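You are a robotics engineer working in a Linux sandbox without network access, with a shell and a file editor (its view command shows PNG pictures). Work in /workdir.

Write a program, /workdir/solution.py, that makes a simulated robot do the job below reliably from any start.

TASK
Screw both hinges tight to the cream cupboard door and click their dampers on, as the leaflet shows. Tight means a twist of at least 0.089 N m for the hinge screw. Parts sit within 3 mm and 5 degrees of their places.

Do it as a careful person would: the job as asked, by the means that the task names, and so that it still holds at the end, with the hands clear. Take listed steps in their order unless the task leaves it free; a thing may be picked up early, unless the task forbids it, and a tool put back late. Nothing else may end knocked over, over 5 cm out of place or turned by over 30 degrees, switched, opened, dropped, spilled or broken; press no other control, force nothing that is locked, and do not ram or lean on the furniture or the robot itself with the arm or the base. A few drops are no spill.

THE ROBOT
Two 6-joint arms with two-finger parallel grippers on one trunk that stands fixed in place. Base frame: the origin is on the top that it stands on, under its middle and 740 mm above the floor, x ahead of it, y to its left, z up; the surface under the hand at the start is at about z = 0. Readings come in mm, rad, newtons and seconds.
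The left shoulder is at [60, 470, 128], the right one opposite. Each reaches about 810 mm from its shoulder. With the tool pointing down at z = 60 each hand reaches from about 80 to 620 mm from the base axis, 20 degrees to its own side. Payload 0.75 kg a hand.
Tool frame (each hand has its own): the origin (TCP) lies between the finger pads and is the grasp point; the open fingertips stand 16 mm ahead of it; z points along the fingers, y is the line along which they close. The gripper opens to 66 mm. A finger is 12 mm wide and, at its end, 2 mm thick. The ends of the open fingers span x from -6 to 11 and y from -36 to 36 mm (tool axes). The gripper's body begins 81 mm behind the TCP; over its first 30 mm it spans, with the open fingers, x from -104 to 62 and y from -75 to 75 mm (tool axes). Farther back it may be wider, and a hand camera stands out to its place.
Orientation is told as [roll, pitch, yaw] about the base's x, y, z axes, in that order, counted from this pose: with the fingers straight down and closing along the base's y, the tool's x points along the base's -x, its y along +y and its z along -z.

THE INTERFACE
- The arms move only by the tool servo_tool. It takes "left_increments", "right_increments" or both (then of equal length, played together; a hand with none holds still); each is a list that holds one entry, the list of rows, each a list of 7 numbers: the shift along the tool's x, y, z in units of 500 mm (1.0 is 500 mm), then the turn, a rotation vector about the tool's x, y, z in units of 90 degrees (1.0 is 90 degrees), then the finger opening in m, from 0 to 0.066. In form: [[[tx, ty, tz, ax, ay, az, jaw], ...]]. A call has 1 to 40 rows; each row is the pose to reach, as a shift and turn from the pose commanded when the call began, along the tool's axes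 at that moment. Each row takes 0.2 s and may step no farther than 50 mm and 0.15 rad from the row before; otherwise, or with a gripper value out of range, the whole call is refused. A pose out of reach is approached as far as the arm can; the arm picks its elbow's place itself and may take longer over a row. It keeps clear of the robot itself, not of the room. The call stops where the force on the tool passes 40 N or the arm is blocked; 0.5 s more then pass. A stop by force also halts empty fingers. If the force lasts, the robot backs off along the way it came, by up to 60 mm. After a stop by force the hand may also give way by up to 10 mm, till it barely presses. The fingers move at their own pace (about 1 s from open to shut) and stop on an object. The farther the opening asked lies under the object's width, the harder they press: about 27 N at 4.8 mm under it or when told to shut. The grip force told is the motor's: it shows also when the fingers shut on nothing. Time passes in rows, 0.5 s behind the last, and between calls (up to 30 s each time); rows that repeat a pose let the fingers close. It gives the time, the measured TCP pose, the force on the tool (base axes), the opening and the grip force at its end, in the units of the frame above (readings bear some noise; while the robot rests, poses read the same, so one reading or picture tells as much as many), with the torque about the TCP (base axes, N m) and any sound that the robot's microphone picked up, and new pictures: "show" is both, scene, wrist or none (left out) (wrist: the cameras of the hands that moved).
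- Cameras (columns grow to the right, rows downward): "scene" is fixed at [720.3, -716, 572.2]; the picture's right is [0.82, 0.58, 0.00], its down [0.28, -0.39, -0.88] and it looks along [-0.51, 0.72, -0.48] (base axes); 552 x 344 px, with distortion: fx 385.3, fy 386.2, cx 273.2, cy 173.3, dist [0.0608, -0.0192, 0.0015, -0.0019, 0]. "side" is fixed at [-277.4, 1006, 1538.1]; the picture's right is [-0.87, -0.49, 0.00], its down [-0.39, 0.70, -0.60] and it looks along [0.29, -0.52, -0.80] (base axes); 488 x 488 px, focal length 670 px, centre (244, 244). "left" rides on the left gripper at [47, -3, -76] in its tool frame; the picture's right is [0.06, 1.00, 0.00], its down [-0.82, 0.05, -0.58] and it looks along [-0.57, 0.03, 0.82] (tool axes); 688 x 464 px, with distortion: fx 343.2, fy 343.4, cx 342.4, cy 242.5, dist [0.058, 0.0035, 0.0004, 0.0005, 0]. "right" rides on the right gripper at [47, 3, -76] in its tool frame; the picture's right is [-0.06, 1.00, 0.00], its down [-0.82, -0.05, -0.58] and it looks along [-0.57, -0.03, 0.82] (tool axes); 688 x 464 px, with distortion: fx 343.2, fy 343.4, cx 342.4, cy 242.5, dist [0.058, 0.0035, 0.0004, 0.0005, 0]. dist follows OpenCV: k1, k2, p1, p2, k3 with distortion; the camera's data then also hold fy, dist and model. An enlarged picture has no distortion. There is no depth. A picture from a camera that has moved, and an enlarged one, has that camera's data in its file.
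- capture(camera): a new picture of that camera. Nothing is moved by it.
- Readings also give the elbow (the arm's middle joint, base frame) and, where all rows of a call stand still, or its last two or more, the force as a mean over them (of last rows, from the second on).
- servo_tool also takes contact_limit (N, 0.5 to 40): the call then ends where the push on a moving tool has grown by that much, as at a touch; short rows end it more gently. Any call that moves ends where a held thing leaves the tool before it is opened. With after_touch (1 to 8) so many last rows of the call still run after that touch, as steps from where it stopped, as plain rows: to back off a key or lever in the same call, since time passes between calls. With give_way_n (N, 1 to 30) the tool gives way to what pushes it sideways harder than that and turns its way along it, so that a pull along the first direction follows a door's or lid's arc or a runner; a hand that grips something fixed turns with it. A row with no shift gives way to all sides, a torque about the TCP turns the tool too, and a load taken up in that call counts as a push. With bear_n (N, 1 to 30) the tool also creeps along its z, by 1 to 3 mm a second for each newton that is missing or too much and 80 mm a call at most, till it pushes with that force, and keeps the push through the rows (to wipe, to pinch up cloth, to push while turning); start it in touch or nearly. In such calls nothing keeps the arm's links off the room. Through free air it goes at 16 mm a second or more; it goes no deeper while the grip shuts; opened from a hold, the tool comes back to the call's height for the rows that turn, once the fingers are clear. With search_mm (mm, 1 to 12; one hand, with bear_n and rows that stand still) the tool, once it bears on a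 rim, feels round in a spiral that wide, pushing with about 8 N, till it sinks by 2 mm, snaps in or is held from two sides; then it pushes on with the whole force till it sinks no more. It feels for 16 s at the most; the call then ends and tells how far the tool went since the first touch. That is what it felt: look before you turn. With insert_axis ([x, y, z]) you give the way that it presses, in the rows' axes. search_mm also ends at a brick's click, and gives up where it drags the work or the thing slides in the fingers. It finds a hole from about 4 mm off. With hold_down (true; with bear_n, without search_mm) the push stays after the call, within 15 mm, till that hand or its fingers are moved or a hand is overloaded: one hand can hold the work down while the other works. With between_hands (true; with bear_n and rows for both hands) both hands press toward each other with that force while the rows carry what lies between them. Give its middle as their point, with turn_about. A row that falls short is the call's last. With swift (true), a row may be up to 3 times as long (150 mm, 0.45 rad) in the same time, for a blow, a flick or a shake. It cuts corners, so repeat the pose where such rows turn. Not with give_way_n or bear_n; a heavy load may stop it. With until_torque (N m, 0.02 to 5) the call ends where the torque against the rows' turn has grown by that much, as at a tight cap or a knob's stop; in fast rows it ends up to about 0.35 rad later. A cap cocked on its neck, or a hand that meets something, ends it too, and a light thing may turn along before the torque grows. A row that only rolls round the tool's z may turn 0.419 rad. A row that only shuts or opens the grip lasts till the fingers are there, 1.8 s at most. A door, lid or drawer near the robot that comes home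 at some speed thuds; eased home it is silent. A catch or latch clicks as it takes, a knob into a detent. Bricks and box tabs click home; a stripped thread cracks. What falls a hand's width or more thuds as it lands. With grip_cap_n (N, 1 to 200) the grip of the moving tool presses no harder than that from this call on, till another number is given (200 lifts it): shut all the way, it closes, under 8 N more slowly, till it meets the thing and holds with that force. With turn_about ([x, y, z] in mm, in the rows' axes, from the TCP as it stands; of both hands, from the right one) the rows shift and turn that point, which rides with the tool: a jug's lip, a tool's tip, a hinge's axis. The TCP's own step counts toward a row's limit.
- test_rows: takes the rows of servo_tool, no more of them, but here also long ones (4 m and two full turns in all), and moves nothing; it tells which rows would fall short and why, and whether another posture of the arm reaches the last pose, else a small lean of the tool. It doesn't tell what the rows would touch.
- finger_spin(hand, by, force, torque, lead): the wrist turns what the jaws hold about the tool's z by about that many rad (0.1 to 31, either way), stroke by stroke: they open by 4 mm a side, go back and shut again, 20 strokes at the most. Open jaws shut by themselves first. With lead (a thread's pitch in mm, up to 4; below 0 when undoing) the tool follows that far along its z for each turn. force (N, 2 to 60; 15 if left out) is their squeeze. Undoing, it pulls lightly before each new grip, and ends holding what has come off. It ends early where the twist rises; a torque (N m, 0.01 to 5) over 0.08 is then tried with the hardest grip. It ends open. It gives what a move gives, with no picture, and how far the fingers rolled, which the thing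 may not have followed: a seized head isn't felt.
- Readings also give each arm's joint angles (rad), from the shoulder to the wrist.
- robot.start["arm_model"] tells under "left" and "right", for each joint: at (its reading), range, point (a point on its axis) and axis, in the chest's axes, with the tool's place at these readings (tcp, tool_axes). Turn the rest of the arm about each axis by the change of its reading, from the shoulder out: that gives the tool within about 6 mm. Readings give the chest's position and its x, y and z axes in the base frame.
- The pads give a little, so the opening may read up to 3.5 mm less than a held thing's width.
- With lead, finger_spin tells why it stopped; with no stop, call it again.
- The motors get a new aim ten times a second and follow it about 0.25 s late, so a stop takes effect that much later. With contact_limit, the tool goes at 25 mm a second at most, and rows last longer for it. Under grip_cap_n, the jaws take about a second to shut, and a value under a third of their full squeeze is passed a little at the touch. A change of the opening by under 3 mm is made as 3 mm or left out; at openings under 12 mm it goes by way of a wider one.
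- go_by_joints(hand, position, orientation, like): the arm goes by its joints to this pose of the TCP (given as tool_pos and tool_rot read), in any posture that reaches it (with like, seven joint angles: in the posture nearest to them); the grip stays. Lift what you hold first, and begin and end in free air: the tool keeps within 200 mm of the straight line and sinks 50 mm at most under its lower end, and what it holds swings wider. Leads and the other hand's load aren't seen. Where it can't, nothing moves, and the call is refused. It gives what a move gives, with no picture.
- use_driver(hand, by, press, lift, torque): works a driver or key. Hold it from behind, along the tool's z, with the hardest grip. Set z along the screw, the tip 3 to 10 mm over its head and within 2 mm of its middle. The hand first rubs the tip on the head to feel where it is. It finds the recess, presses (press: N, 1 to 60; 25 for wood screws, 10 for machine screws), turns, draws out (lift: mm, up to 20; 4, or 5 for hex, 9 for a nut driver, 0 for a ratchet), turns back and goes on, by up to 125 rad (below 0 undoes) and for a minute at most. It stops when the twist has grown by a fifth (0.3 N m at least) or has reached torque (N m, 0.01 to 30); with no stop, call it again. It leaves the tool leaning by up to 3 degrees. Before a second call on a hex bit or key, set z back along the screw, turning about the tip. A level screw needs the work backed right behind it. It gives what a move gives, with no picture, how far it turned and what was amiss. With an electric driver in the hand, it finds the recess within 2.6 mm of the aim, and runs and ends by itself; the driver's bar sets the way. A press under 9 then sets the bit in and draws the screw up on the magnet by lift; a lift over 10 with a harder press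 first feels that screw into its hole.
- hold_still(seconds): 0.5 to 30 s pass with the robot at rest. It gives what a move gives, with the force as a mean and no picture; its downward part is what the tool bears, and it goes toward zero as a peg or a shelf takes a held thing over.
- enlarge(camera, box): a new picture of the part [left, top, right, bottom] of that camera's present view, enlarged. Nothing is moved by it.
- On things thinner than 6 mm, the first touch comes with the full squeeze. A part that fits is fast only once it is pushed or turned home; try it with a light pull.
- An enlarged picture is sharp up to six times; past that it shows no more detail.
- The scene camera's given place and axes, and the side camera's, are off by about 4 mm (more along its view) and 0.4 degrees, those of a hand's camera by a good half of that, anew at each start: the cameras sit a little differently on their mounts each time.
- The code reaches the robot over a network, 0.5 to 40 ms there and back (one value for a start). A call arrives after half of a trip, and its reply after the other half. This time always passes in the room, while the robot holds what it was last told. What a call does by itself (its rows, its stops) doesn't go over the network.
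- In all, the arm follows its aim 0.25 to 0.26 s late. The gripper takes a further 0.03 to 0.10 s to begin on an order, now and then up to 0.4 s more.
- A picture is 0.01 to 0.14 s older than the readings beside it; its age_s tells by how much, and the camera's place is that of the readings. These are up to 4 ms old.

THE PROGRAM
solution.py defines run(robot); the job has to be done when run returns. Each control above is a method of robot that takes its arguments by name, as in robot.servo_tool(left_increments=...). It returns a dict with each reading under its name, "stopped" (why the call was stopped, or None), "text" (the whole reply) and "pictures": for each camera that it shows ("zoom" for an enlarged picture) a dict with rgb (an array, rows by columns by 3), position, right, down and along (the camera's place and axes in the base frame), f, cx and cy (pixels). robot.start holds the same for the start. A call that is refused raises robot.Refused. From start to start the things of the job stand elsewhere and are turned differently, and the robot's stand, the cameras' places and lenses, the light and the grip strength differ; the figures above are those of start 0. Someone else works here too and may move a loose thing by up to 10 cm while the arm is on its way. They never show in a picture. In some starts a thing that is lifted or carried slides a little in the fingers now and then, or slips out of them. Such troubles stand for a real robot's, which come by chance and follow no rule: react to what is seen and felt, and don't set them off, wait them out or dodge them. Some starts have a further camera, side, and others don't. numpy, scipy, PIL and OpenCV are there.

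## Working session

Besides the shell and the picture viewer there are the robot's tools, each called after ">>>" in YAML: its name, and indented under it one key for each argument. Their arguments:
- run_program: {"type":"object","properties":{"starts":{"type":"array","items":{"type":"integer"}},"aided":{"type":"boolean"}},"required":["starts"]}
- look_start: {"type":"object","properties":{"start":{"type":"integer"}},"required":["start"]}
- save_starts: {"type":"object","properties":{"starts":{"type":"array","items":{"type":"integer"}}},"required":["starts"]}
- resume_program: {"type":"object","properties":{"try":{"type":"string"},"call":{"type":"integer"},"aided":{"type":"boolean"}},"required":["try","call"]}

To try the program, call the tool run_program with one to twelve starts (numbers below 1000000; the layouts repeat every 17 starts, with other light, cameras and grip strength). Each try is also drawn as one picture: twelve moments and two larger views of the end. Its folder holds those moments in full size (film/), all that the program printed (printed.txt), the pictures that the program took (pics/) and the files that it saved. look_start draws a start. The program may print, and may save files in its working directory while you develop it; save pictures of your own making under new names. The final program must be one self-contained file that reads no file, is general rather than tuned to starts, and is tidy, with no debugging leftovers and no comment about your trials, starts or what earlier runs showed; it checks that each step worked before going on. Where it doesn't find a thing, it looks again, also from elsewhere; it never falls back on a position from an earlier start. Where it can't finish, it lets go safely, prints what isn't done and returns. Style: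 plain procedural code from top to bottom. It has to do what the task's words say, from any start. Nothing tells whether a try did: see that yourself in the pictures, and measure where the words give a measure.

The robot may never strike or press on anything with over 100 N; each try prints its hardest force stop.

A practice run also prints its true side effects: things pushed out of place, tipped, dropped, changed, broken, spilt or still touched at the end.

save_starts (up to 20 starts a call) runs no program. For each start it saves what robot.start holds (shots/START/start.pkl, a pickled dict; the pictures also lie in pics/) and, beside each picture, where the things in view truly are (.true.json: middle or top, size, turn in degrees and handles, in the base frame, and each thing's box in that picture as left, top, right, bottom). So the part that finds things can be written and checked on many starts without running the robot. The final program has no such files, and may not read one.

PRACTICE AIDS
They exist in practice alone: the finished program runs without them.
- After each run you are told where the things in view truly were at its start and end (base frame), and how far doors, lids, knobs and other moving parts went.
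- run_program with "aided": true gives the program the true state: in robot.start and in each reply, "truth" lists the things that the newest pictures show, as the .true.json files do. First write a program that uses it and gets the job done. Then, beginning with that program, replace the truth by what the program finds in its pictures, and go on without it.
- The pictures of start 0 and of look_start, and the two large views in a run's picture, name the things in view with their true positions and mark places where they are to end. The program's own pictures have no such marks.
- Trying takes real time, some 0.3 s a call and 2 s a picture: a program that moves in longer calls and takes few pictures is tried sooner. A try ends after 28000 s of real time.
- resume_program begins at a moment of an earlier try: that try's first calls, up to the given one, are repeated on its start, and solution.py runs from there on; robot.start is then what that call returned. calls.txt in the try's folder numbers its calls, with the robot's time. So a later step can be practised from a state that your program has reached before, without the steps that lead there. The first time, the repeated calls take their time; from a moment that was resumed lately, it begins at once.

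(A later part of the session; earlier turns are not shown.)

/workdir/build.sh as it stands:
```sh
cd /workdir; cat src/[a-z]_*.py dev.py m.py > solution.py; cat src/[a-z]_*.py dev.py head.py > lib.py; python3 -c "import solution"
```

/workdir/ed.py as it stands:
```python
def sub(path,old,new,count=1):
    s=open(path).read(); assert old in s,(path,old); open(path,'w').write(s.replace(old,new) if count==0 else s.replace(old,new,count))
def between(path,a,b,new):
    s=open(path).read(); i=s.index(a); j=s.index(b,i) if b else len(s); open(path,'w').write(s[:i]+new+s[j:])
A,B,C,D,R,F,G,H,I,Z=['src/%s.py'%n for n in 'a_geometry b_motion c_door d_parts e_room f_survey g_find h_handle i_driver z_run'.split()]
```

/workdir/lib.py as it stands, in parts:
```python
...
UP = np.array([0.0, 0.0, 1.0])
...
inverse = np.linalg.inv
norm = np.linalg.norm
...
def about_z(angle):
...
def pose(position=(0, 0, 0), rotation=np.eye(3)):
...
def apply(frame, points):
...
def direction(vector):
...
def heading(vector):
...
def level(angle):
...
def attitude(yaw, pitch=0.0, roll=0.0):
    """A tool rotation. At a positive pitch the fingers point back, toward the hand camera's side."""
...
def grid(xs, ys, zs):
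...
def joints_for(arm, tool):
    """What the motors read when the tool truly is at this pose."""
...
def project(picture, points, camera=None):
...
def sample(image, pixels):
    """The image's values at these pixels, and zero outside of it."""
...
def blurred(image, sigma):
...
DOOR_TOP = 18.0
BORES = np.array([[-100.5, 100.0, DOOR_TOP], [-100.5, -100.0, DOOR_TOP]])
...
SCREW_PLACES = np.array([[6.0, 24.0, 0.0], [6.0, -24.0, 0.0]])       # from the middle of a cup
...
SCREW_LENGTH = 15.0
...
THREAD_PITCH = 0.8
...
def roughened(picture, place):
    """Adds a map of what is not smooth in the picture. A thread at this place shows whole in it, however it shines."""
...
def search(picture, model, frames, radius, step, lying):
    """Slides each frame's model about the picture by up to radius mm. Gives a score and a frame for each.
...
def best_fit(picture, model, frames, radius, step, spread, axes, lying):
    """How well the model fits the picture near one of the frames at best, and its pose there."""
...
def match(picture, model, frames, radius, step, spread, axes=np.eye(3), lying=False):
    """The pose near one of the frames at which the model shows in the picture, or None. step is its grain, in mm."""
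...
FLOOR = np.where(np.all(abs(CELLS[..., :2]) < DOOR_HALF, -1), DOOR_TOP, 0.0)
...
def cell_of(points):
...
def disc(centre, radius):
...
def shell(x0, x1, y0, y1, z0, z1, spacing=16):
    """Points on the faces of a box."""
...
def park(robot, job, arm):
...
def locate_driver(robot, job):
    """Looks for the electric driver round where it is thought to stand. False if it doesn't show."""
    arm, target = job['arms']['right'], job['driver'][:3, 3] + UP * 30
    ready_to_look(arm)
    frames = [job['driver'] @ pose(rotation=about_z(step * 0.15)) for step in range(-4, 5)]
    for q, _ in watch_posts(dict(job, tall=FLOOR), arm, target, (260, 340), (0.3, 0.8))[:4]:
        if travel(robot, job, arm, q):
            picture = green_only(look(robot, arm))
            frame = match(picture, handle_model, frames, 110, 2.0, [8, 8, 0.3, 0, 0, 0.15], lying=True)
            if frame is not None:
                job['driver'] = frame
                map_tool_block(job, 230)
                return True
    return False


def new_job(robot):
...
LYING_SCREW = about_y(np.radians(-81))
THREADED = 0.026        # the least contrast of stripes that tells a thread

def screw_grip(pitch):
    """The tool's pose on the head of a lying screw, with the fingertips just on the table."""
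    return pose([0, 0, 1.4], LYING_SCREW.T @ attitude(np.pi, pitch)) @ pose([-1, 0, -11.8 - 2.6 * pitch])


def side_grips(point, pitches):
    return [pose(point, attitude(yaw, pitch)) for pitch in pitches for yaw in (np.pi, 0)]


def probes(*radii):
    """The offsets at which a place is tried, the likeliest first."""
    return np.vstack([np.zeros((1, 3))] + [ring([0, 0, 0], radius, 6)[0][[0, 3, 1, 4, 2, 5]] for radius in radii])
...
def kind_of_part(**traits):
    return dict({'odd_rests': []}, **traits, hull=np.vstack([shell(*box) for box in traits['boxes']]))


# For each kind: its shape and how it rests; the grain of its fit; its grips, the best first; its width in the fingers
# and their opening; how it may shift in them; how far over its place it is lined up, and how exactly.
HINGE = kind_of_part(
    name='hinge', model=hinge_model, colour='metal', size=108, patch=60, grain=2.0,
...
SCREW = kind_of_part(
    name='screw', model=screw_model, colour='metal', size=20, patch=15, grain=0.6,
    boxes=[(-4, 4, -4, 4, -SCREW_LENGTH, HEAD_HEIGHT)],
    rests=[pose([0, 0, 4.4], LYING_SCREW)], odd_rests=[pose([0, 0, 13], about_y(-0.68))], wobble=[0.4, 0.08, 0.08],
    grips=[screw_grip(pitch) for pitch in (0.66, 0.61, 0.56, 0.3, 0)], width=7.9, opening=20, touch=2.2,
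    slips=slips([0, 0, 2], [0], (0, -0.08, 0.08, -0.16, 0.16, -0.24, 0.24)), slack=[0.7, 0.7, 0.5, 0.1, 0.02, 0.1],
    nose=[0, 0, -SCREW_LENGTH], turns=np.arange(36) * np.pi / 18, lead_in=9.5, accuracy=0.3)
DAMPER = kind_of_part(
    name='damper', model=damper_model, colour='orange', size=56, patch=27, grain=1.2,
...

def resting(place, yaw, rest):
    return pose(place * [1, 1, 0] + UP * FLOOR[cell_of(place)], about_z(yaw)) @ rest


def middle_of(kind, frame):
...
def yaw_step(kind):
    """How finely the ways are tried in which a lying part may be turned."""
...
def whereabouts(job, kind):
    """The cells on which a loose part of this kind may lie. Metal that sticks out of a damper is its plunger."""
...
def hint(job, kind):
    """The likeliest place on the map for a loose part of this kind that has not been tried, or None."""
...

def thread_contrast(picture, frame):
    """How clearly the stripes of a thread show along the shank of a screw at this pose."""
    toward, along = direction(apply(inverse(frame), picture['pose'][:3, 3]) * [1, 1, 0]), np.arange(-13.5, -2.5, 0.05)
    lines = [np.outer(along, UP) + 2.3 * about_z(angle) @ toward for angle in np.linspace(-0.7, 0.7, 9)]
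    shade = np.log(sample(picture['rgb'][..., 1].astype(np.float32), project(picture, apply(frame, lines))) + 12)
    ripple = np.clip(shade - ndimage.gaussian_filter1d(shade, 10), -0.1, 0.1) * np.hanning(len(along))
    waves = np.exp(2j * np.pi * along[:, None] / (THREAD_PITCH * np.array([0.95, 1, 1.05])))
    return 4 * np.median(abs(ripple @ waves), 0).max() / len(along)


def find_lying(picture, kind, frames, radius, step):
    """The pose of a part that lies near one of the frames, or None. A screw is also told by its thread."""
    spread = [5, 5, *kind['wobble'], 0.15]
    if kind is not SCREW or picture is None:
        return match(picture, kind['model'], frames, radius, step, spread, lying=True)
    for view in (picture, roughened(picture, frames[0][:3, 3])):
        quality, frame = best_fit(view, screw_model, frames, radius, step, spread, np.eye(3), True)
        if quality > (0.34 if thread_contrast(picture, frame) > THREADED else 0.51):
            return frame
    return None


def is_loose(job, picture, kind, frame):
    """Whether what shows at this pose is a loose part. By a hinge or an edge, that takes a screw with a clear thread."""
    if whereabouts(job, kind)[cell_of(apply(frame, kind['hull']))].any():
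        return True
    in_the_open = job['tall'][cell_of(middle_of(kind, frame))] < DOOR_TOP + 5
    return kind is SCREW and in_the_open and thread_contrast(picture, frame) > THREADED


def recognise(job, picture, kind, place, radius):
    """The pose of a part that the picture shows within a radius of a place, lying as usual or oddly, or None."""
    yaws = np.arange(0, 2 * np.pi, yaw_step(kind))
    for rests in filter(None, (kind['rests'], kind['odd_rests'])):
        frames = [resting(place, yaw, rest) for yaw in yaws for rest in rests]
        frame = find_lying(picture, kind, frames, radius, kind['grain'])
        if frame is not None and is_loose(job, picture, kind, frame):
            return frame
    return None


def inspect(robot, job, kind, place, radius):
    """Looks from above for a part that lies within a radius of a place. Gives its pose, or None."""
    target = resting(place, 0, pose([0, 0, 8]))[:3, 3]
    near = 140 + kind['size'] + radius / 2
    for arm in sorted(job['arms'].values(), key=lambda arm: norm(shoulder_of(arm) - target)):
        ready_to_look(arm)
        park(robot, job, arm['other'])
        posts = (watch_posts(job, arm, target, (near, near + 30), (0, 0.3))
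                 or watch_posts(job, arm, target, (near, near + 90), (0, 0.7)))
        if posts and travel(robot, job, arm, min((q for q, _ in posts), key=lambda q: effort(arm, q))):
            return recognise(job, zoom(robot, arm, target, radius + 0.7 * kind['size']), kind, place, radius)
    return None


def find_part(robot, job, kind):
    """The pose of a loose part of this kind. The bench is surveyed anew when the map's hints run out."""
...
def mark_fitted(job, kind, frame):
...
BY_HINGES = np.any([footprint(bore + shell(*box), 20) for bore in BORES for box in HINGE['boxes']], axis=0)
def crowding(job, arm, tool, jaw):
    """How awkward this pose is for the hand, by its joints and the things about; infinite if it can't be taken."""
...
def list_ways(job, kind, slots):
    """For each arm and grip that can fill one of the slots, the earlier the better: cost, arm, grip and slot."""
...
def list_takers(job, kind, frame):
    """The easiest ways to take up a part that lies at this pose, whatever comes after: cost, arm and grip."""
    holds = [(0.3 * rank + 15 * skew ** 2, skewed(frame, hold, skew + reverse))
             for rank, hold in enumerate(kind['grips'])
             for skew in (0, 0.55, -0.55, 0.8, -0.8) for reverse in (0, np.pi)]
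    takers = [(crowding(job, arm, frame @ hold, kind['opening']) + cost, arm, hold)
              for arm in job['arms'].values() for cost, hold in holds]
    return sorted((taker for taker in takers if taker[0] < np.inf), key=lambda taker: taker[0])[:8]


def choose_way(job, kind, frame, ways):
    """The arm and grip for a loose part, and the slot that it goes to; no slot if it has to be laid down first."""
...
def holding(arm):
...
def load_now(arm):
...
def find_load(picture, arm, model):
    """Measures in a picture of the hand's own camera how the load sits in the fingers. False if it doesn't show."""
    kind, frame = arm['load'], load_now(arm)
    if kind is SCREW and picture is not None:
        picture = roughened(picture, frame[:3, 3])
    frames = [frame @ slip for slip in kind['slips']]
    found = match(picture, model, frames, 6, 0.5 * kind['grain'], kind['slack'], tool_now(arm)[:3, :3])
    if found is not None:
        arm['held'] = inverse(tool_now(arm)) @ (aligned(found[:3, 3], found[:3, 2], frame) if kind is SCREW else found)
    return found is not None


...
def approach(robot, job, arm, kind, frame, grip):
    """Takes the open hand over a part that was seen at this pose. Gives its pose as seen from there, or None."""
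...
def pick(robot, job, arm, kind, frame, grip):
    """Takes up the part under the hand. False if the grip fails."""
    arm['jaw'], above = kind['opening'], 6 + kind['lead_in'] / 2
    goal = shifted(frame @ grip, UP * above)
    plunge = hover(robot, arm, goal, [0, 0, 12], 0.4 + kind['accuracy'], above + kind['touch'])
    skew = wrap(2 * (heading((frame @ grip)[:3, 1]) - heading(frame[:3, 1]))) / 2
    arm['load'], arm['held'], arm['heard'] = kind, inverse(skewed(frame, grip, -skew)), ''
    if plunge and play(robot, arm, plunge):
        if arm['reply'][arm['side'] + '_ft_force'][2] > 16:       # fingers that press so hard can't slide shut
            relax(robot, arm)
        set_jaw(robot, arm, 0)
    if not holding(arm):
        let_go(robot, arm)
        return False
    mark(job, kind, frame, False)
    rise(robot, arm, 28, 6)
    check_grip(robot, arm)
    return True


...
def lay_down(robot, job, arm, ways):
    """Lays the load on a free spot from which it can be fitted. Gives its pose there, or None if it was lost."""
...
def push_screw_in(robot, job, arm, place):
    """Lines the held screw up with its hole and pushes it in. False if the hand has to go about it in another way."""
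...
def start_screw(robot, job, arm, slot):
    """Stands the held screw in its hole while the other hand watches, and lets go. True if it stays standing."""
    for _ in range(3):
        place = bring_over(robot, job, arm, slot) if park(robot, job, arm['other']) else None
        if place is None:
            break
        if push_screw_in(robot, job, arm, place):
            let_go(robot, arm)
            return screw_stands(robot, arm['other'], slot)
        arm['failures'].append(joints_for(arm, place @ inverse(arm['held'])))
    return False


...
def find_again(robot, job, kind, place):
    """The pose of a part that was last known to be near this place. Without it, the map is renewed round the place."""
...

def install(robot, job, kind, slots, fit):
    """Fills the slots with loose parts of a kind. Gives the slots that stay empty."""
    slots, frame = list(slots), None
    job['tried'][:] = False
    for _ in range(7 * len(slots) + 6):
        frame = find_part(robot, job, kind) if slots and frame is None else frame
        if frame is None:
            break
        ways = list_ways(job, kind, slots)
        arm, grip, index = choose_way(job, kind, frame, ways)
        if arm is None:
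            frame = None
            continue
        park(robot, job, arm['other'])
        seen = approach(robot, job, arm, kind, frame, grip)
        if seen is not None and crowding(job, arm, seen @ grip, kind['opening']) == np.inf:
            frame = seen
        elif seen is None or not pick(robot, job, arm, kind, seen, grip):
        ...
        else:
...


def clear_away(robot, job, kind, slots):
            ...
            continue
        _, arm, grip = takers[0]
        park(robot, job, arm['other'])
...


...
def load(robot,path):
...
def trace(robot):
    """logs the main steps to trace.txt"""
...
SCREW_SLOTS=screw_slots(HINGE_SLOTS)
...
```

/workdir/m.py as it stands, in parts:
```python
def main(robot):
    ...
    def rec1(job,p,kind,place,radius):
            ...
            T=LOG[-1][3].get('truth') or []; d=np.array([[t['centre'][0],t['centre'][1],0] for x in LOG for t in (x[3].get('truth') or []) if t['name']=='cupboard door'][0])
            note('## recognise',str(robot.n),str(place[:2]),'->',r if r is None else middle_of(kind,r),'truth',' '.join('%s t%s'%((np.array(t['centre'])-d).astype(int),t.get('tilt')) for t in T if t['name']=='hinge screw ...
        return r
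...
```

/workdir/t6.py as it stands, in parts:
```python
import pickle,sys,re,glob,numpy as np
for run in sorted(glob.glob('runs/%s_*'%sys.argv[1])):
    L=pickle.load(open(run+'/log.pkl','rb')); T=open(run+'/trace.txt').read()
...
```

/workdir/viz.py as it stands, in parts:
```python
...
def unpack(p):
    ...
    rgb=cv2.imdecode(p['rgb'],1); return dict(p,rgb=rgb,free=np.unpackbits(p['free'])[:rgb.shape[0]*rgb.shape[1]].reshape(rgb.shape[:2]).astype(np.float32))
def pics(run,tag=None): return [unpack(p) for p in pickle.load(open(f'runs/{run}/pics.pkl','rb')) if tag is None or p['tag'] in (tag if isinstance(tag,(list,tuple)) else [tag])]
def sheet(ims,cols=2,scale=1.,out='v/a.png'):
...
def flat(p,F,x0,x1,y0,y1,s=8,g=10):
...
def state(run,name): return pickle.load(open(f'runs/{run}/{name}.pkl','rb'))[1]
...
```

```bash
cd /workdir; cat > u2.py <<'E'
from viz import *
import re,sys
ims=[]
for run in sorted(glob.glob('runs/%s_*'%sys.argv[1])):
    run=run[5:]; P={p['n']:p for p in pickle.load(open(f'runs/{run}/pics.pkl','rb'))}
    L=open(f'runs/{run}/trace.txt').read().split('\n')
    for i,l in enumerate(L):
        if l.startswith('## DROP'):
            k=next((k for k in range(i,len(L)) if L[k].startswith('## recognise')),None)
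            if k is None: continue
            n=int(L[k].split()[2]); p=unpack(P[n]); h=np.array(re.findall(r'float64\((.*?)\)',l),float)
            im=flat(p,pose([h[0],h[1],22]),-36,30,-33,33,3.6,0); ok='None' not in L[k].split('truth')[0]
            cv2.putText(im,'%s:%d %s'%(run[-3:],n,'ok' if ok else '-'),(4,18),0,0.6,(0,0,255),2); ims.append(im)
            q=[x.split()[4] for x in L[i:k] if 'best_fit screw_model' in x][-4:]
            print(run[-3:],n,ok,q,h,L[k].split('truth')[1][:70])
sheet(ims,6)
E
python3 u2.py 066
```

```text
500 222 False ['0.21', '0.31', '0.38', '0.57'] [-94. -76.]  [-98 -74  30] t0 [ -15 -256    3] t80 [-248  -72    3] t80 [-307 -142
500 355 False ['0.26', '0.27', '0.29', '0.58'] [ -94. -124.]  [-107  -70   23] t72 [-100 -125   30] t0 [-94 -76  25] t0 [-307 -142 
501 208 False ['0.29', '0.38', '0.36', '0.37'] [-94. -76.]  [-91 -75  30] t1 [-211 -407    3] t80
501 392 False ['0.43', '0.50', '0.33', '0.37'] [ -94. -124.]  [ -86 -113   24] t80 [-79 -75  22] t75 [-211 -407    3] t80 [-95 -76 
501 581 False ['0.32', '0.46', '0.37', '0.46'] [-94. 124.]  [ -86 -113   24] t80 [-92 124  30] t0 [ -94 -124   25] t0 [-94 -76  2
502 230 False ['0.51', '0.45', '0.42', '0.41'] [-94. -76.]  [-287 -153    3] t80 [-238 -148    3] t80 [-87 -76  22] t88 [ -83 -45
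502 490 True ['0.42'] [ -94. -124.]  [-95 -77  25] t0 [ -97 -119   23] t75 [-83 -80  22] t89 [ -83 -450   
502 579 False ['0.35', '0.30', '0.42', '0.53'] [-94. 124.]  [-95 -76  25] t0 [ -95 -124   25] t0 [-83 -79  22] t89 [-93 128  30] 
503 228 False ['0.12', '0.17', '0.28', '0.36'] [-94. -76.]  [-92 -73  30] t0
503 609 True ['0.49'] [ -94. -124.]  [-91 -63  22] t88 [-182 -163    3] t80 [ -88 -124   22] t88 [-95 -76 
503 708 False ['0.27', '0.36', '0.36', '0.44'] [-94. 124.]  [-91 -63  22] t88 [-96 128  30] t0 [ -95 -125   25] t0
504 197 False ['0.29', '0.34', '0.28', '0.42'] [-94. -76.]  [-95 -73  30] t0 [-223 -182    3] t80 [-102 -239    3] t80 [-284  -68
504 750 False ['0.47', '0.63', '0.40', '0.34'] [ -94. -124.]  [-99 -63  23] t72 [-102 -126   22] t88 [-94 -77  25] t0 [-284  -68   
505 233 False ['0.30', '0.40', '0.37', '0.36'] [-94. -76.]  [-224 -121    3] t80 [-99 -73  30] t0
505 426 True ['0.48'] [ -94. -124.]  [-95 -76  25] t0 [-103 -123   22] t88 [-287 -327    3] t80 [-108  -72
506 226 False ['0.23', '0.29', '0.27', '0.41'] [-94. -76.]  [-91 -74  30] t0 [-115 -347    3] t80
506 322 False ['0.28', '0.41', '0.25', '0.53'] [ -94. -124.]  [-95 -76  25] t0 [-76 -62  21] t80 [ -94 -128   30] t0
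506 1475 True ['0.52'] [-94. 124.]  [-86 123  22] t88 [-94 -76  25] t0 [ -94 -124   25] t0 [ -93 -140   2
507 275 False ['0.21', '0.34', '0.31', '0.37'] [-94. -76.]  [-292  -29    3] t80 [-93 -72  30] t0 [-197   28    3] t80 [-216  -24
507 367 False ['0.24', '0.41', '0.36', '0.41'] [ -94. -124.]  [-94 -76  25] t0 [-85 -64  22] t88 [-197   28    3] t80 [-100 -124   
507 454 False ['0.27', '0.37', '0.23', '0.45'] [-94. 124.]  [-94 -76  25] t0 [-97 127  30] t0 [ -94 -124   25] t0 [-103 -142   21
507 745 False ['0.20', '0.34', '0.36', '0.36'] [-94.  76.]  [-94 -76  25] t0 [-93  72  30] t0 [ -94 -124   25] t0 [-94 124  25] t
```

View /workdir/v/a.png

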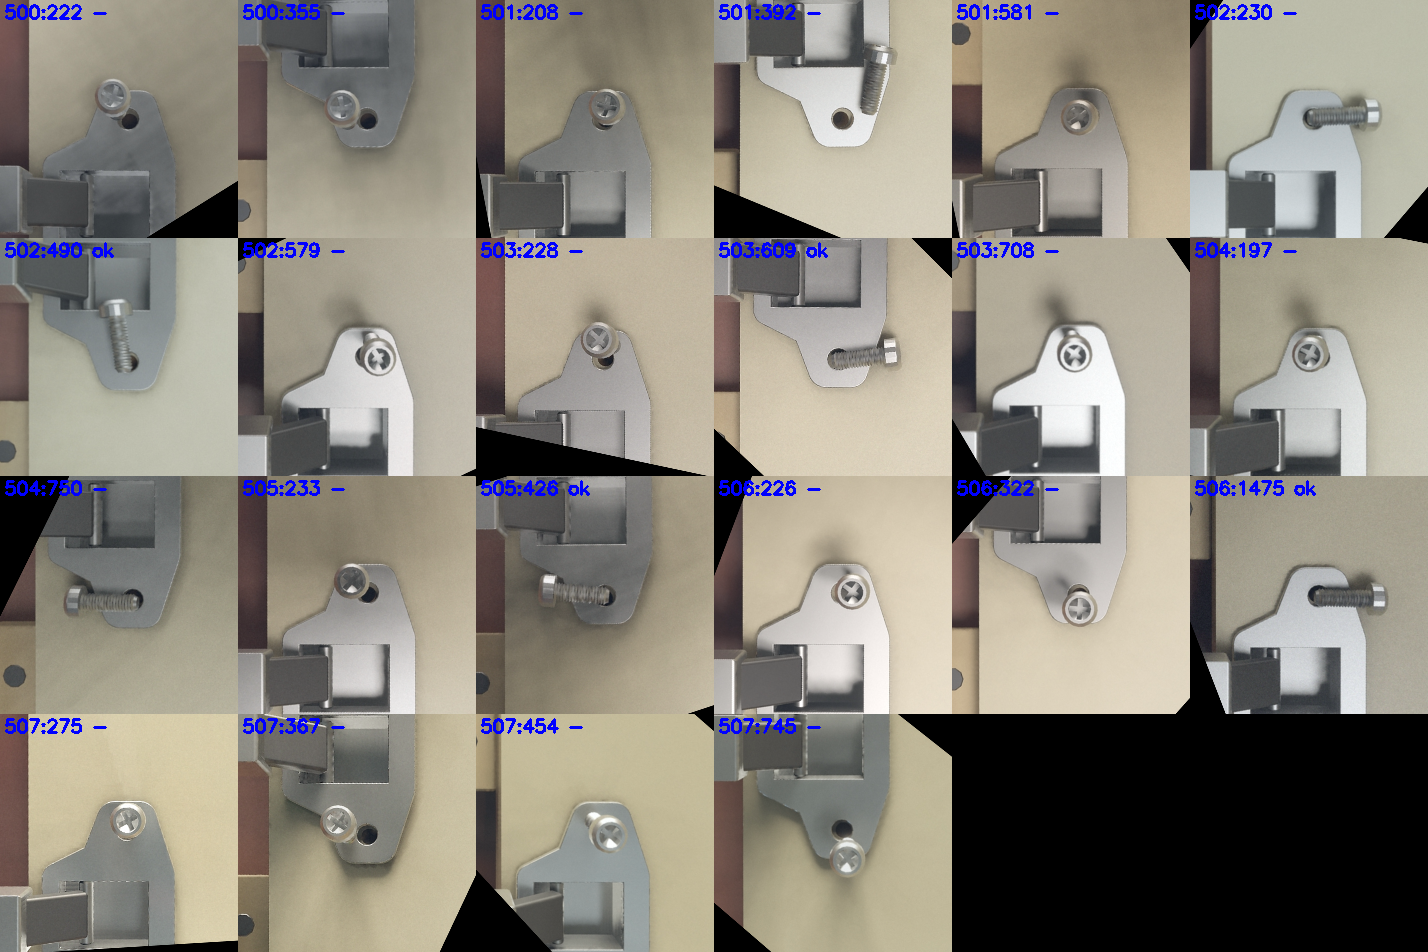

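```bash
cd /workdir; cat > u3.py <<'E'
import glob,pickle,re,numpy as np,collections
tot=0; runs=0
for f in sorted(glob.glob('runs/0[56]*/trace.txt')):
    run=f.split('/')[1]
    if run[:3]=='066': continue
    T=open(f).read().split('\n'); ns=sum(' start_screw ' in l and 'True' in l for l in T)
    if not ns: continue
    tot+=ns; runs+=1
    L=pickle.load(open(f[:-9]+'log.pkl','rb')); last={}
    for n,nm,k,r in L:
        if nm!='servo_tool': continue
        s=list(k)[0].split('_')[0]; jaw=k[s+'_increments'][0][-1][6]; w=r[s+'_grip_width']
        if jaw==0 and s in last and last[s][0]==0 and 5.5<last[s][1]<25 and w<last[s][1]-4 and last[s][3]>2:
            ctx=[l for l in T if re.match(r'(\d+)-(\d+) ',l) and int(re.match(r'(\d+)-(\d+) ',l)[1])<n<=int(re.match(r'(\d+)-(\d+) ',l)[2])]
            print(run,n,'w',last[s][1],'->',w,np.round(last[s][2]).astype(int),np.round(r[s+'_tool_pos']).astype(int),[c.split()[1] for c in ctx][:3],r['stopped'] and r['stopped'][:30])
        still=last[s][3]+1 if s in last and abs(last[s][1]-w)<1 and jaw==0 else 0
        last[s]=(jaw,w,r[s+'_tool_pos'],still)
print(runs,tot)
E
python3 u3.py; grep -h "start_screw . False" -B3 runs/06[0-4]*/trace.txt | cut -c1-130 | grep -v "best_fit" | head -30
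```

```text
54 212
379-379 find_load r True held [-1.25  0.14 11.76] p45 skew-2 w 8.10 at [ -92.04 -124.26   47.62]
277-380 push_screw_in r False [ -94.5 -124.    30.6] 
267-380 start_screw r False [ -94.5 -124.    30.6] 
--
516-518 sight_screw r blind None held [ 1.71 -0.24 16.18] p67 skew11 w 8.10 tip [ 0.04 -0.65  5.7 ] axis [-0.09  0.16  0.98]
506-519 push_screw_in r False [-94.5 124.   30.6] 
457-519 start_screw r False [-94.5 124.   30.6] 
--
392-392 register l False [-0.45  0.69  0.44]
390-392 sight_screw l blind l held [ 0.84  0.08 13.58] p61 skew0 w 7.80 tip [-0.02 -0.17  4.55] axis [ 0. -0.  1.]
321-393 push_screw_in l False [-94.5 124.   30.6] 
282-395 start_screw l False [-94.5 124.   30.6] 
--
321-321 find_load r True held [ 1.58  0.48 13.44] p43 skew-7 w 8.00 at [-305.47 -171.26   34.46]
312-321 pick r screw True [-305.2  -174.27    4.87] w 8.00
321-321 start_screw r False [-94.5 124.   30.6] 
--
336-336 find_load r True held [ 2.85  0.48 14.19] p48 skew-5 w 8.00 at [-289.42 -220.34   33.09]
329-336 pick r screw True [-290.73 -223.75    4.27] w 8.00
336-336 start_screw r False [-94.5 124.   30.6] 
--
322-322 find_load r True held [ 3.85  0.05 14.9 ] p55 skew6 w 7.80 at [ -95.34 -123.64   54.64]
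322-323 push_screw_in r False [ -94.5 -124.    30.6] 
308-323 start_screw r False [ -94.5 -124.    30.6] 
--
367-369 sight_screw r blind None held [ 0.32  0.15 17.22] p45 skew1 w 7.40 tip [0.45 0.07 5.09] axis [ 0.01 -0.02  1.  ]
358-370 push_screw_in r False [-94.5 124.   30.6] 
295-370 start_screw r False [-94.5 124.   30.6] 
```

```bash
cd /workdir; cat > u3.py <<'E'
import glob,pickle,re,numpy as np,collections
for f in sorted(glob.glob('runs/0[456]*/trace.txt')):
    run=f.split('/')[1]
    if run[:3]=='066': continue
    T=open(f).read().split('\n')
    try: L=pickle.load(open(f[:-9]+'log.pkl','rb'))
    except Exception: continue
    last={}
    for n,nm,k,r in L:
        if nm!='servo_tool': continue
        s=list(k)[0].split('_')[0]; rows=k[s+'_increments'][0]; jaw=rows[-1][6]; w=r[s+'_grip_width']
        if jaw==0 and s in last and last[s][0]==0 and 5.5<last[s][1]<45 and (w<last[s][1]-4 and np.abs(np.array(rows)[:,:3]).max()>0.004 or r['stopped'] and 'force' not in r['stopped']):
            ctx=[l for l in T if re.match(r'(\d+)-(\d+) ',l) and int(re.match(r'(\d+)-(\d+) ',l)[1])<n<=int(re.match(r'(\d+)-(\d+) ',l)[2])]
            print(run,n,'w',last[s][1],'->',w,np.round(r[s+'_tool_pos']).astype(int),[c.split()[1] for c in ctx][:3],r['stopped'] and r['stopped'][:50])
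        last[s]=(jaw,w,r[s+'_tool_pos'])
E
python3 u3.py | cut -c1-190; ls runs/0[456]*/log.pkl | wc -l
```

```text
041_start1 390 w 7.6 -> 0.0 [341 104  31] ['play', 'hover', 'seat'] stopped in row 9 (left hand): the held thing left 
041_start4 337 w 7.6 -> 0.0 [ 217 -113   32] ['play', 'lay_down', 'install'] stopped in row 22 (right hand): the force on the t
050_start13 186 w 16.1 -> 0.0 [172 240  52] ['play', 'pick', 'install'] stopped in row 6 (left hand): the held thing left 
050_start13 687 w 22.4 -> 0.0 [468 450  49] ['play', 'pick', 'install'] stopped in row 6 (left hand): the held thing left 
055_start216 143 w 16.5 -> 0.0 [446 422  53] ['play', 'pick', 'install'] stopped in row 6 (left hand): the held thing left 
064_start342 205 w 16.0 -> 0.0 [383 -78  94] ['play', 'travel', 'fit_hinge'] stopped in row 24 (right hand): the held thing lef
064_start346 278 w 7.4 -> 0.0 [ 222 -118   24] ['play', 'pick', 'install'] stopped in row 3 (right hand): the held thing left
87
```

```bash
cd /workdir; cat > u4.py <<'E'
from viz import *
import re,sys
from multiprocessing import Pool
def one(run):
    out=[]; P={p['n']:p for p in pickle.load(open(f'runs/{run}/pics.pkl','rb'))}
    L=open(f'runs/{run}/trace.txt').read().split('\n')
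    for l in L:
        if not l.startswith('## recognise'): continue
        n=int(l.split()[2]); place=np.r_[np.array(re.search(r'\[(.*?)\]',l)[1].split(),float),0]
        if min(norm(place[:2]-s[:2,3]) for s in SCREW_SLOTS)>22: continue
        p=unpack(P[n]); T=[(np.array(a.split(),float),int(b)) for a,b in re.findall(r'\[([-\d ]*)\] t(\d+)',l.split('truth')[1])]
        T=[t for t,k in T if k>60 and norm(t[:2]-place[:2])<26]
        frames=[resting(place,y,SCREW['rests'][0]) for y in np.arange(0,2*np.pi,yaw_step(SCREW))]; row=[]
        for v in (p,roughened(p,frames[0][:3,3])):
            q,f=best_fit(v,screw_model,frames,24,0.6,[5,5,*SCREW['wobble'],0.15],np.eye(3),True)
            row.append('q%.2f th%.3f d%s'%(q,thread_contrast(p,f),'%.0f'%min(norm(t[:2]-middle_of(SCREW,f)[:2]) for t in T) if T else '-'))
        out.append((len(T)>0,run[-3:],n,*row))
    return out
R=sum(Pool(4).map(one,[r[5:] for r in sorted(glob.glob('runs/066_*'))]),[])
for r in sorted(R): print(*r)
E
nproc; python3 u4.py; grep -n "^def roughened" -A12 src/*.py; grep -n "THREAD_PITCH =" src/*.py
```

```text
2
False 500 222 q0.21 th0.004 d- q0.31 th0.003 d-
False 500 355 q0.26 th0.002 d- q0.28 th0.013 d-
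False 501 208 q0.28 th0.006 d- q0.42 th0.007 d-
False 501 581 q0.33 th0.007 d- q0.46 th0.004 d-
False 502 579 q0.36 th0.005 d- q0.31 th0.005 d-
False 503 228 q0.13 th0.008 d- q0.16 th0.003 d-
False 503 708 q0.26 th0.004 d- q0.36 th0.004 d-
False 504 197 q0.31 th0.005 d- q0.34 th0.012 d-
False 505 233 q0.29 th0.005 d- q0.39 th0.009 d-
False 506 226 q0.28 th0.003 d- q0.28 th0.007 d-
False 506 322 q0.30 th0.003 d- q0.41 th0.002 d-
False 507 275 q0.21 th0.007 d- q0.35 th0.006 d-
False 507 367 q0.25 th0.004 d- q0.42 th0.003 d-
False 507 454 q0.30 th0.004 d- q0.36 th0.003 d-
False 507 745 q0.22 th0.002 d- q0.35 th0.007 d-
True 501 392 q0.46 th0.006 d14 q0.44 th0.006 d14
True 501 480 q0.45 th0.052 d44 q0.34 th0.052 d42
True 501 523 q0.40 th0.095 d3 q0.54 th0.088 d0
True 501 536 q0.49 th0.032 d0 q0.60 th0.029 d0
True 502 230 q0.50 th0.004 d24 q0.44 th0.003 d24
True 502 490 q0.44 th0.034 d1 q0.56 th0.032 d1
True 503 609 q0.51 th0.051 d1 q0.47 th0.045 d1
True 503 735 q0.40 th0.082 d0 q0.48 th0.082 d0
True 504 750 q0.46 th0.005 d24 q0.62 th0.007 d24
True 504 936 q0.35 th0.010 d3 q0.40 th0.019 d2
True 504 971 q0.29 th0.011 d7 q0.38 th0.051 d0
True 504 1023 q0.32 th0.047 d2 q0.40 th0.047 d2
True 504 1081 q0.39 th0.041 d2 q0.40 th0.051 d2
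True 504 1125 q0.36 th0.053 d1 q0.38 th0.057 d2
True 504 1179 q0.43 th0.021 d1 q0.33 th0.021 d2
True 504 1226 q0.38 th0.025 d2 q0.41 th0.023 d2
True 505 426 q0.45 th0.061 d1 q0.60 th0.051 d1
True 505 915 q0.57 th0.064 d1 q0.36 th0.062 d1
True 506 1475 q0.53 th0.044 d0 q0.55 th0.033 d0
True 507 704 q0.29 th0.004 d6 q0.48 th0.120 d1
src/d_parts.py:165:def roughened(picture, place):
src/d_parts.py-166-    """Adds a map of what is not smooth in the picture. A thread at this place shows whole in it, however it shines."""
src/d_parts.py-167-    scale, image = picture['f'] / norm(place - picture['pose'][:3, 3]), contrast(picture, 1.0)
src/d_parts.py-168-    slopes = sum(cv2.Sobel(image, cv2.CV_32F, *order, scale=0.125) ** 2 for order in ((1, 0), (0, 1)))
src/d_parts.py-169-    slope = blurred(np.sqrt(slopes @ [1, 0.3, 0.3]), 0.08 * scale)
src/d_parts.py-170-    rough = slope ** 4 / (slope ** 4 + max(3 * np.median(slope), 0.1 / scale) ** 4)
src/d_parts.py-171-    brush = cv2.getStructuringElement(cv2.MORPH_ELLIPSE, (int(0.7 * scale) | 1,) * 2)
src/d_parts.py-172-    return dict(picture, rough=cv2.erode(cv2.morphologyEx(rough, cv2.MORPH_CLOSE, brush), brush))
src/d_parts.py-173-
src/d_parts.py-174-
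src/d_parts.py-175-def green_only(picture):
src/d_parts.py-176-    """The picture with all that is green in white, and all else in black."""
src/d_parts.py-177-    red, green, blue = np.log(blurred(picture['rgb'], 0.8) + 8).transpose(2, 0, 1)
src/d_parts.py:8:THREAD_PITCH = 0.8
```

```bash
cd /workdir; for x in 502:490 503:609 505:426 506:1475 501:523 504:971 507:704; do s=${x%:*}; n=${x#*:}; echo "== $x"; grep -A14 "^## recognise $n " runs/066_start$s/trace.txt | grep -v "relay_way\|play in\|hover\|find_load" | cut -c1-150 | head -7; done
```

```text
== 502:490
## recognise 490 [ -93.9 -126.2] -> [ -97.11 -118.18   21.55] truth [-95 -77  25] t0 [ -97 -119   23] t75 [-83 -80  22] t89 [ -83 -450    3] t80
490-490 choose_way r None
492-492 best_fit screw_model q 0.36 <[ -97.9 -112.3   23.5] z[-0.12  0.97  0.23]> d 
499-499 best_fit screw_model q 0.69 <[ -97.9 -112.3   51.1] z[-0.43  0.89  0.19]> d [-1.36  0.91  0.48]
492-499 pick r screw True [ -97.91 -112.25   23.47] w 7.80
501-501 best_fit screw_model q 0.72 <[-183.1 -192.1   28.7] z[0.11 0.98 0.19]> d [-0.28  0.03  0.22]
499-505 lay_down <[-183.  -192.     4.4] z[0.14 0.98 0.16]>
== 503:609
## recognise 609 [ -97.03 -124.35] -> [ -88.89 -123.88   22.28] truth [-91 -63  22] t88 [-182 -163    3] t80 [ -88 -124   22] t88 [-95 -76  25] t0
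609-609 choose_way r None
611-611 best_fit screw_model q 0.44 <[ -83.3 -123.7   22.7] z[1.   0.08 0.02]> d 
619-619 best_fit screw_model q 0.64 <[ -84.5 -118.    51.6] z[0.93 0.36 0.07]> d [ 0.12  1.24 -1.53]
611-619 pick r screw True [ -83.28 -123.7    22.69] w 8.10
621-621 best_fit screw_model q 0.56 <[-162.    24.    30.2] z[ 0.78 -0.62  0.13]> d [-0.02 -0.06 -0.42]
619-625 lay_down <[-162.    24.     4.4] z[ 0.77 -0.61  0.16]>
== 505:426
## recognise 426 [ -88.23 -122.64] -> [-102.54 -123.47   20.94] truth [-95 -76  25] t0 [-103 -123   22] t88 [-287 -327    3] t80 [-108  -72   23] t73
426-426 choose_way None None
426-426 hint screw [-285. -324.    0.]
428-428 best_fit screw_model q 0.52 <[-285.5 -321.5    4.8] z[0.26 0.94 0.24]> d 
## recognise 428 [-285. -324.] -> [-286.89 -326.7     3.5 ] truth [-95 -76  25] t0 [-103 -123   22] t88 [-287 -327    3] t80 [-108  -72   23] t73
428-428 choose_way r 0
430-430 best_fit screw_model q 0.57 <[-285.5 -320.8    4.9] z[0.27 0.93 0.26]> d 
== 506:1475
## recognise 1475 [-93.65 121.31] -> [-85.9  123.29  22.66] truth [-86 123  22] t88 [-94 -76  25] t0 [ -94 -124   25] t0 [ -93 -140   22] t73
1475-1475 choose_way l 0
1477-1477 best_fit screw_model q 0.50 <[-80.  123.   24.1] z[ 1.   -0.02  0.03]> d 
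1484-1484 best_fit screw_model q 0.37 <[-80.3 121.5  52.3] z[ 1.   -0.05  0.07]> d [ 0.4   0.49 -0.45]
1477-1484 pick l screw True [-80.02 122.96  24.08] w 8.00
1487-1487 best_fit screw_model q 0.63 <[-95.  124.8  55.9] z[-0.03  0.01  1.  ]> d [0.58 0.37 0.29]
1487-1488 post_watcher r True [ -10.39 -238.19  105.76] [93.31 17.4  63.88]
== 501:523
## recognise 523 [-74.95 -69.47] -> [-75.03 -68.09  21.37] truth [ -86 -113   24] t80 [-74 -71  21] t80 [ -95 -124   25] t0 [-95 -76  25] t0
523-523 choose_way r None
525-525 best_fit screw_model q 0.48 <[-76.5 -66.3  23. ] z[-0.54  0.82  0.18]> d 
525-525 choose_way r None
527-527 best_fit screw_model q 0.48 <[-76.3 -66.   23.2] z[-0.54  0.82  0.19]> d 
527-534 pick r screw False [-76.3  -66.05  23.22] w 20.00
536-536 best_fit screw_model q 0.50 <[-73.3 -70.8  22.6] z[-0.95  0.25  0.18]> d 
== 504:971
## recognise 971 [-102.  -60.] -> [-98.73 -62.79  21.23] truth [-99 -63  23] t72 [-102 -128   22] t88 [-95 -76  25] t0 [ -95 -124   25] t0
971-971 choose_way l None
974-974 best_fit screw_model q 0.26 <[-100.5  -66.8   22.6] z[ 0.1  -0.88  0.47]> d 
974-974 best_fit screw_model q 0.38 <[-100.2  -66.9   22.8] z[ 0.15 -0.96  0.24]> d 
974-974 choose_way r None
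977-977 best_fit screw_model q 0.33 <[-97.2 -68.   22.4] z[ 0.28 -0.93  0.25]> d 
977-977 best_fit screw_model q 0.41 <[-97.3 -68.1  22.6] z[ 0.28 -0.93  0.22]> d 
== 507:704
## recognise 704 [-108.  141.] -> [-102.83  137.13   21.48] truth [-94 -76  25] t0 [-102  137   22] t88 [ -94 -124   25] t0 [-94 124  25] t0
704-704 choose_way l 0
706-706 best_fit screw_model q 0.36 <[-104.5  141.5   23. ] z[-0.42  0.91  0.04]> d 
706-706 choose_way l None
709-709 best_fit screw_model q 0.38 <[-104.6  141.5   23.4] z[-0.43  0.9   0.05]> d 
715-715 best_fit screw_model q 0.59 <[-108.8  137.7   51.4] z[-0.63  0.78  0.03]> d [ 1.03 -0.58 -0.41]
709-715 pick l screw True [-104.62  141.5    23.37] w 8.00
```

```bash
cd /workdir; grep -n "^def blurred" -A4 src/*.py; grep -n "^def sample" -A10 src/*.py; python3 - <<'E'
from ed import *
between(G,"def screw_grip(pitch):","def side_grips",'''def screw_grip(pitch):
    """The tool's pose on the head of a lying screw, with the fingertips just on the table."""
    return pose([0, 0, 1.4], LYING_SCREW.T @ attitude(np.pi, pitch)) @ pose([-1, 0, -11.8 - 2.6 * pitch])


def end_grip(pitch):
    """The tool's pose on both ends of a lying screw, likewise."""
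    return pose([0, 0, -5.5], LYING_SCREW.T @ attitude(np.pi / 2, pitch)) @ pose([0, 0, -12.9 - 2.6 * pitch])


''')
sub(G,"dict({'odd_rests': []}, **traits, hull=np.vstack([shell(*box) for box in traits['boxes']]))","""dict({'odd_rests': [], 'haunts': [], 'skews': (0, 0.55, -0.55, 0.8, -0.8)}, **traits,
                hull=np.vstack([shell(*box) for box in traits['boxes']]))""")
sub(G,"""np.pi / 18, lead_in=9.5, accuracy=0.3)
""","""np.pi / 18, lead_in=9.5, accuracy=0.3,
    haunts=[bore + place for bore in BORES for place in SCREW_PLACES])
SCREW_BY_ENDS = dict(SCREW, grips=[end_grip(pitch) for pitch in (0.3, 0, 0.55)], skews=(0,), width=18.3, opening=28)
""")
sub(G,"""# and their opening; how it may shift in them; how far over its place it is lined up, and how exactly.
""","""# and their opening; how it may shift in them; how far over its place it is lined up, and how exactly; where one that
# was lost may lie without showing on the map.
""")
sub(G,"""def resting(place""","""def is_screw(kind):
    return kind['name'] == 'screw'


def resting(place""")
between(G,"def thread_contrast","def find_lying",'''def shade_at(picture, points):
    return np.log(sample(picture['rgb'][..., 1].astype(np.float32), project(picture, points)) + 12)


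def thread_contrast(picture, frame):
    """How clearly the stripes of a thread show along the shank of a screw at this pose."""
    toward, along = direction(apply(inverse(frame), picture['pose'][:3, 3]) * [1, 1, 0]), np.arange(-13.5, -2.5, 0.05)
    lines = [np.outer(along, UP) + 2.3 * about_z(angle) @ toward for angle in np.linspace(-0.7, 0.7, 9)]
    shade = shade_at(picture, apply(frame, lines))
    ripple = np.clip(shade - ndimage.gaussian_filter1d(shade, 10), -0.1, 0.1) * np.hanning(len(along))
    waves = np.exp(2j * np.pi * along[:, None] / (THREAD_PITCH * np.array([0.95, 1, 1.05])))
    return 4 * np.median(abs(ripple @ waves), 0).max() / len(along)


def on_stripes(picture, place, radius):
    """The poses in which a screw may lie whose shank is where a thread's stripes show most clearly near a place."""
    steps = np.arange(-radius, radius, 0.2)
    points = (grid(steps, steps, [0]) + place * [1, 1, 0]).reshape(len(steps), -1, 3)
    points[..., 2] = FLOOR[cell_of(points)] + 5
    shade = shade_at(picture, points)
    ripple, yaws = np.clip(shade - blurred(shade, 2.5), -0.1, 0.1), np.arange(36) * np.pi / 36
    waves = (ripple * np.exp(2j * np.pi * points @ level(yaw) / THREAD_PITCH) for yaw in yaws)
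    stripes = np.array([np.hypot(blurred(wave.real, 8), blurred(wave.imag, 8)) for wave in waves])
    best, *cell = np.unravel_index(stripes.argmax(), stripes.shape)
    return [resting(points[tuple(cell)], yaws[best] + way + skew, SCREW['rests'][0]) @ pose(UP * SCREW_LENGTH / 2)
            for way in (0, np.pi) for skew in (-0.15, 0, 0.15)]


''')
sub(G,"if kind is not SCREW or picture is None:","if not is_screw(kind) or picture is None:")
between(G,"def is_loose","def inspect",'''def is_loose(job, picture, kind, frame):
    """Whether what shows at this pose is a loose part. By a hinge or an edge, that takes a screw's clear thread."""
    if whereabouts(job, kind)[cell_of(apply(frame, kind['hull']))].any():
        return True
    in_the_open = job['tall'][cell_of(middle_of(kind, frame))] < DOOR_TOP + 5
    return kind is SCREW and in_the_open and thread_contrast(picture, frame) > THREADED


def recognise(job, picture, kind, place, radius):
    """The pose of a part that the picture shows within a radius of a place, lying as usual or oddly, or None."""
    yaws = np.arange(0, 2 * np.pi, yaw_step(kind))
    searches = [([resting(place, yaw, rest) for yaw in yaws for rest in rests], radius)
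                for rests in (kind['rests'], kind['odd_rests']) if rests]
    if kind is SCREW and picture is not None:
        searches.insert(1, (on_stripes(picture, place, radius), 4))
    for frames, reach in searches:
        frame = find_lying(picture, kind, frames, reach, kind['grain'])
        if frame is not None and is_loose(job, picture, kind, frame):
            return frame
    return None


''')
sub(G,"""            if frame is not None:
                return frame
    return None


def mark(""","""            if frame is not None:
                return frame
    finds = (inspect(robot, job, kind, place, 24) for place in kind['haunts'])
    return next((frame for frame in finds if frame is not None), None)


def mark(""")
sub(H,"for skew in (0, 0.55, -0.55, 0.8, -0.8) for reverse","for skew in kind['skews'] for reverse")
sub(H,"heading(frame[:3, 1]))) / 2","heading((frame @ kind['grips'][0])[:3, 1]))) / 2")
sub(H,"if kind is SCREW and picture is not None:","if is_screw(kind) and picture is not None:")
sub(H,"frame) if kind is SCREW else found)","frame) if is_screw(kind) else found)")
sub(H,"""        if push_screw_in(robot, job, arm, place):
""","""        if push_screw_in(robot, job, arm, place) or not holding(arm):
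""")
between(H,"def install(","@@@" if 0 else None,'''def move_aside(robot, job, kind, frame, ways):
    """Takes a loose part up in any way and lays it on a free spot. Gives its pose as seen afterward, or None."""
    if kind is SCREW and not list_takers(job, kind, frame):
        takers, held_as = list_takers(job, SCREW_BY_ENDS, frame), SCREW_BY_ENDS
    else:
        takers, held_as = list_takers(job, kind, frame), kind
    if not takers:
        return None
    _, arm, grip = takers[0]
    park(robot, job, arm['other'])
    seen = approach(robot, job, arm, held_as, frame, grip)
    if seen is not None and pick(robot, job, arm, held_as, seen, grip):
        return lay_down(robot, job, arm, ways)
    arm['failures'].append(joints_for(arm, frame @ grip))
    return find_again(robot, job, kind, middle_of(kind, frame))


def install(robot, job, kind, slots, fit):
    """Fills the slots with loose parts of a kind. Gives the slots that stay empty."""
    slots, frame = list(slots), None
    job['tried'][:] = False
    for _ in range(7 * len(slots) + 6):
        frame = find_part(robot, job, kind) if slots and frame is None else frame
        if frame is None:
            break
        ways = list_ways(job, kind, slots)
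        arm, grip, index = choose_way(job, kind, frame, ways)
        if arm is None:
            frame = move_aside(robot, job, kind, frame, ways) if ways else None
            continue
        park(robot, job, arm['other'])
        seen = approach(robot, job, arm, kind, frame, grip)
        if seen is not None and crowding(job, arm, seen @ grip, kind['opening']) == np.inf:
            frame = seen
        elif seen is None or not pick(robot, job, arm, kind, seen, grip):
            arm['failures'].append(joints_for(arm, frame @ grip))
            frame = find_again(robot, job, kind, middle_of(kind, frame))
        elif index is not None and fit(robot, job, arm, slots[index]):
            mark_fitted(job, kind, slots.pop(index))
            frame = None
        else:
            frame = lay_down(robot, job, arm, ways) if arm['load'] else None
            if frame is None:
                frame = find_again(robot, job, kind, middle_of(kind, load_now(arm)))
    return slots


def clear_away(robot, job, kind, slots):
    """Lays those loose parts of a kind elsewhere that no hand could get at once the hinges are in."""
    job['tried'] = ~BY_HINGES
    for _ in range(8):
        place = hint(job, kind)
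        if place is None:
            break
        frame = inspect(robot, job, kind, place, 8 + 0.4 * kind['size'])
        in_the_way = frame is not None and BY_HINGES[cell_of(middle_of(kind, frame))]
        if not in_the_way or move_aside(robot, job, kind, frame, list_ways(job, kind, slots)) is None:
            job['tried'] |= disc(place, kind['patch'])


''')
between(H,"    if kind is SCREW and not list_takers","    _, arm, grip = takers[0]",'''    held_as, takers = kind, list_takers(job, kind, frame)
    if kind is SCREW and not takers:
        held_as, takers = SCREW_BY_ENDS, list_takers(job, SCREW_BY_ENDS, frame)
    if not takers:
        return None
''')
sub(H,"Gives its pose as seen afterward, or None.","Gives its pose after that try, or None.")
E
sh build.sh; python3 lint.py 120 v | tail -4
cat > u5.py <<'E'
from viz import *
import re,sys,time
from multiprocessing import Pool
def one(run):
    out=[]; P={p['n']:p for p in pickle.load(open(f'runs/{run}/pics.pkl','rb'))}
    job=state(run,'hinges'); 
    for a in job['arms'].values(): a['load']=None
    L=open(f'runs/{run}/trace.txt').read().split('\n')
    for l in L:
        if not l.startswith('## recognise'): continue
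        n=int(l.split()[2]); place=np.r_[np.array(re.search(r'\[(.*?)\]',l)[1].split(),float),0]
        if min(norm(place[:2]-s[:2,3]) for s in SCREW_SLOTS)>22: continue
        p=unpack(P[n]); T=[(np.array(a.split(),float),int(b)) for a,b in re.findall(r'\[([-\d ]*)\] t(\d+)',l.split('truth')[1])]
        j=dict(job)
        for t,k in T:
            if k<5 and t[2]<27: mark_fitted(j,SCREW,pose([t[0],t[1],30.6])); 
        T=[t for t,k in T if k>60 and norm(t[:2]-place[:2])<20]
        t0=time.time(); f=recognise(j,p,SCREW,place,24 if p['f']*38/norm(p['pose'][:3,3]-place)<260 else 16)
        s='-'
        if f is not None:
            s='d%.0f th%.3f takers %d ends %d'%(min([norm(t[:2]-middle_of(SCREW,f)[:2]) for t in T]+[99]),thread_contrast(p,f),len(list_takers(j,SCREW,f)),len(list_takers(j,SCREW_BY_ENDS,f)))
        out.append((len(T)>0,run[-3:],n,s))
    return out
R=sum(Pool(2).map(one,[r[5:] for r in sorted(glob.glob('runs/066_*'))]),[])
print('; '.join('%s %s %s'%r[1:] for r in sorted(R) if not r[0]))
for r in sorted(R):
    if r[0]: print(*r[1:])
E
python3 u5.py
```

```text
src/c_door.py:38:def blurred(image, sigma):
src/c_door.py-39-    return cv2.GaussianBlur(np.asarray(image, np.float32), (0, 0), sigma)
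src/c_door.py-40-
src/c_door.py-41-
src/c_door.py-42-def finger_points(width, sign):
src/c_door.py:30:def sample(image, pixels):
src/c_door.py-31-    """The image's values at these pixels, and zero outside of it."""
src/c_door.py-32-    flat = np.clip(pixels, -9, 9999).astype(np.float32).reshape(-1, 2)
src/c_door.py-33-    block = np.vstack([flat, np.zeros((512 - len(flat) % 512, 2), np.float32)]).reshape(-1, 512, 2)
src/c_door.py-34-    values = cv2.remap(image, block, None, cv2.INTER_LINEAR)
src/c_door.py-35-    return values.reshape((-1,) + image.shape[2:])[:len(flat)].reshape(pixels.shape[:-1] + image.shape[2:])
src/c_door.py-36-
src/c_door.py-37-
src/c_door.py-38-def blurred(image, sigma):
src/c_door.py-39-    return cv2.GaussianBlur(np.asarray(image, np.float32), (0, 0), sigma)
src/c_door.py-40-
twice set()
unused in screw_hole_model {'_eye'}
unused in block_hole_model {'_eye'}
long 0
500 222 -; 500 355 -; 501 208 -; 501 581 -; 502 579 -; 503 228 -; 503 708 -; 504 197 -; 505 233 -; 506 226 -; 506 322 -; 507 275 -; 507 367 -; 507 454 -; 507 745 -
501 392 d0 th0.056 takers 8 ends 6
501 480 d44 th0.052 takers 8 ends 0
501 523 d3 th0.095 takers 8 ends 6
501 536 d0 th0.032 takers 8 ends 0
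502 230 d2 th0.045 takers 8 ends 7
502 490 d1 th0.034 takers 4 ends 0
503 609 d1 th0.051 takers 8 ends 2
503 735 d0 th0.082 takers 8 ends 0
504 750 d1 th0.074 takers 3 ends 8
504 936 -
504 971 d0 th0.051 takers 8 ends 0
504 1023 d2 th0.047 takers 2 ends 0
504 1081 d2 th0.041 takers 1 ends 0
504 1125 d1 th0.053 takers 0 ends 0
504 1179 -
504 1226 -
505 426 d1 th0.061 takers 0 ends 1
505 915 d1 th0.064 takers 0 ends 0
506 1475 d0 th0.044 takers 8 ends 4
507 704 d1 th0.120 takers 8 ends 0
```

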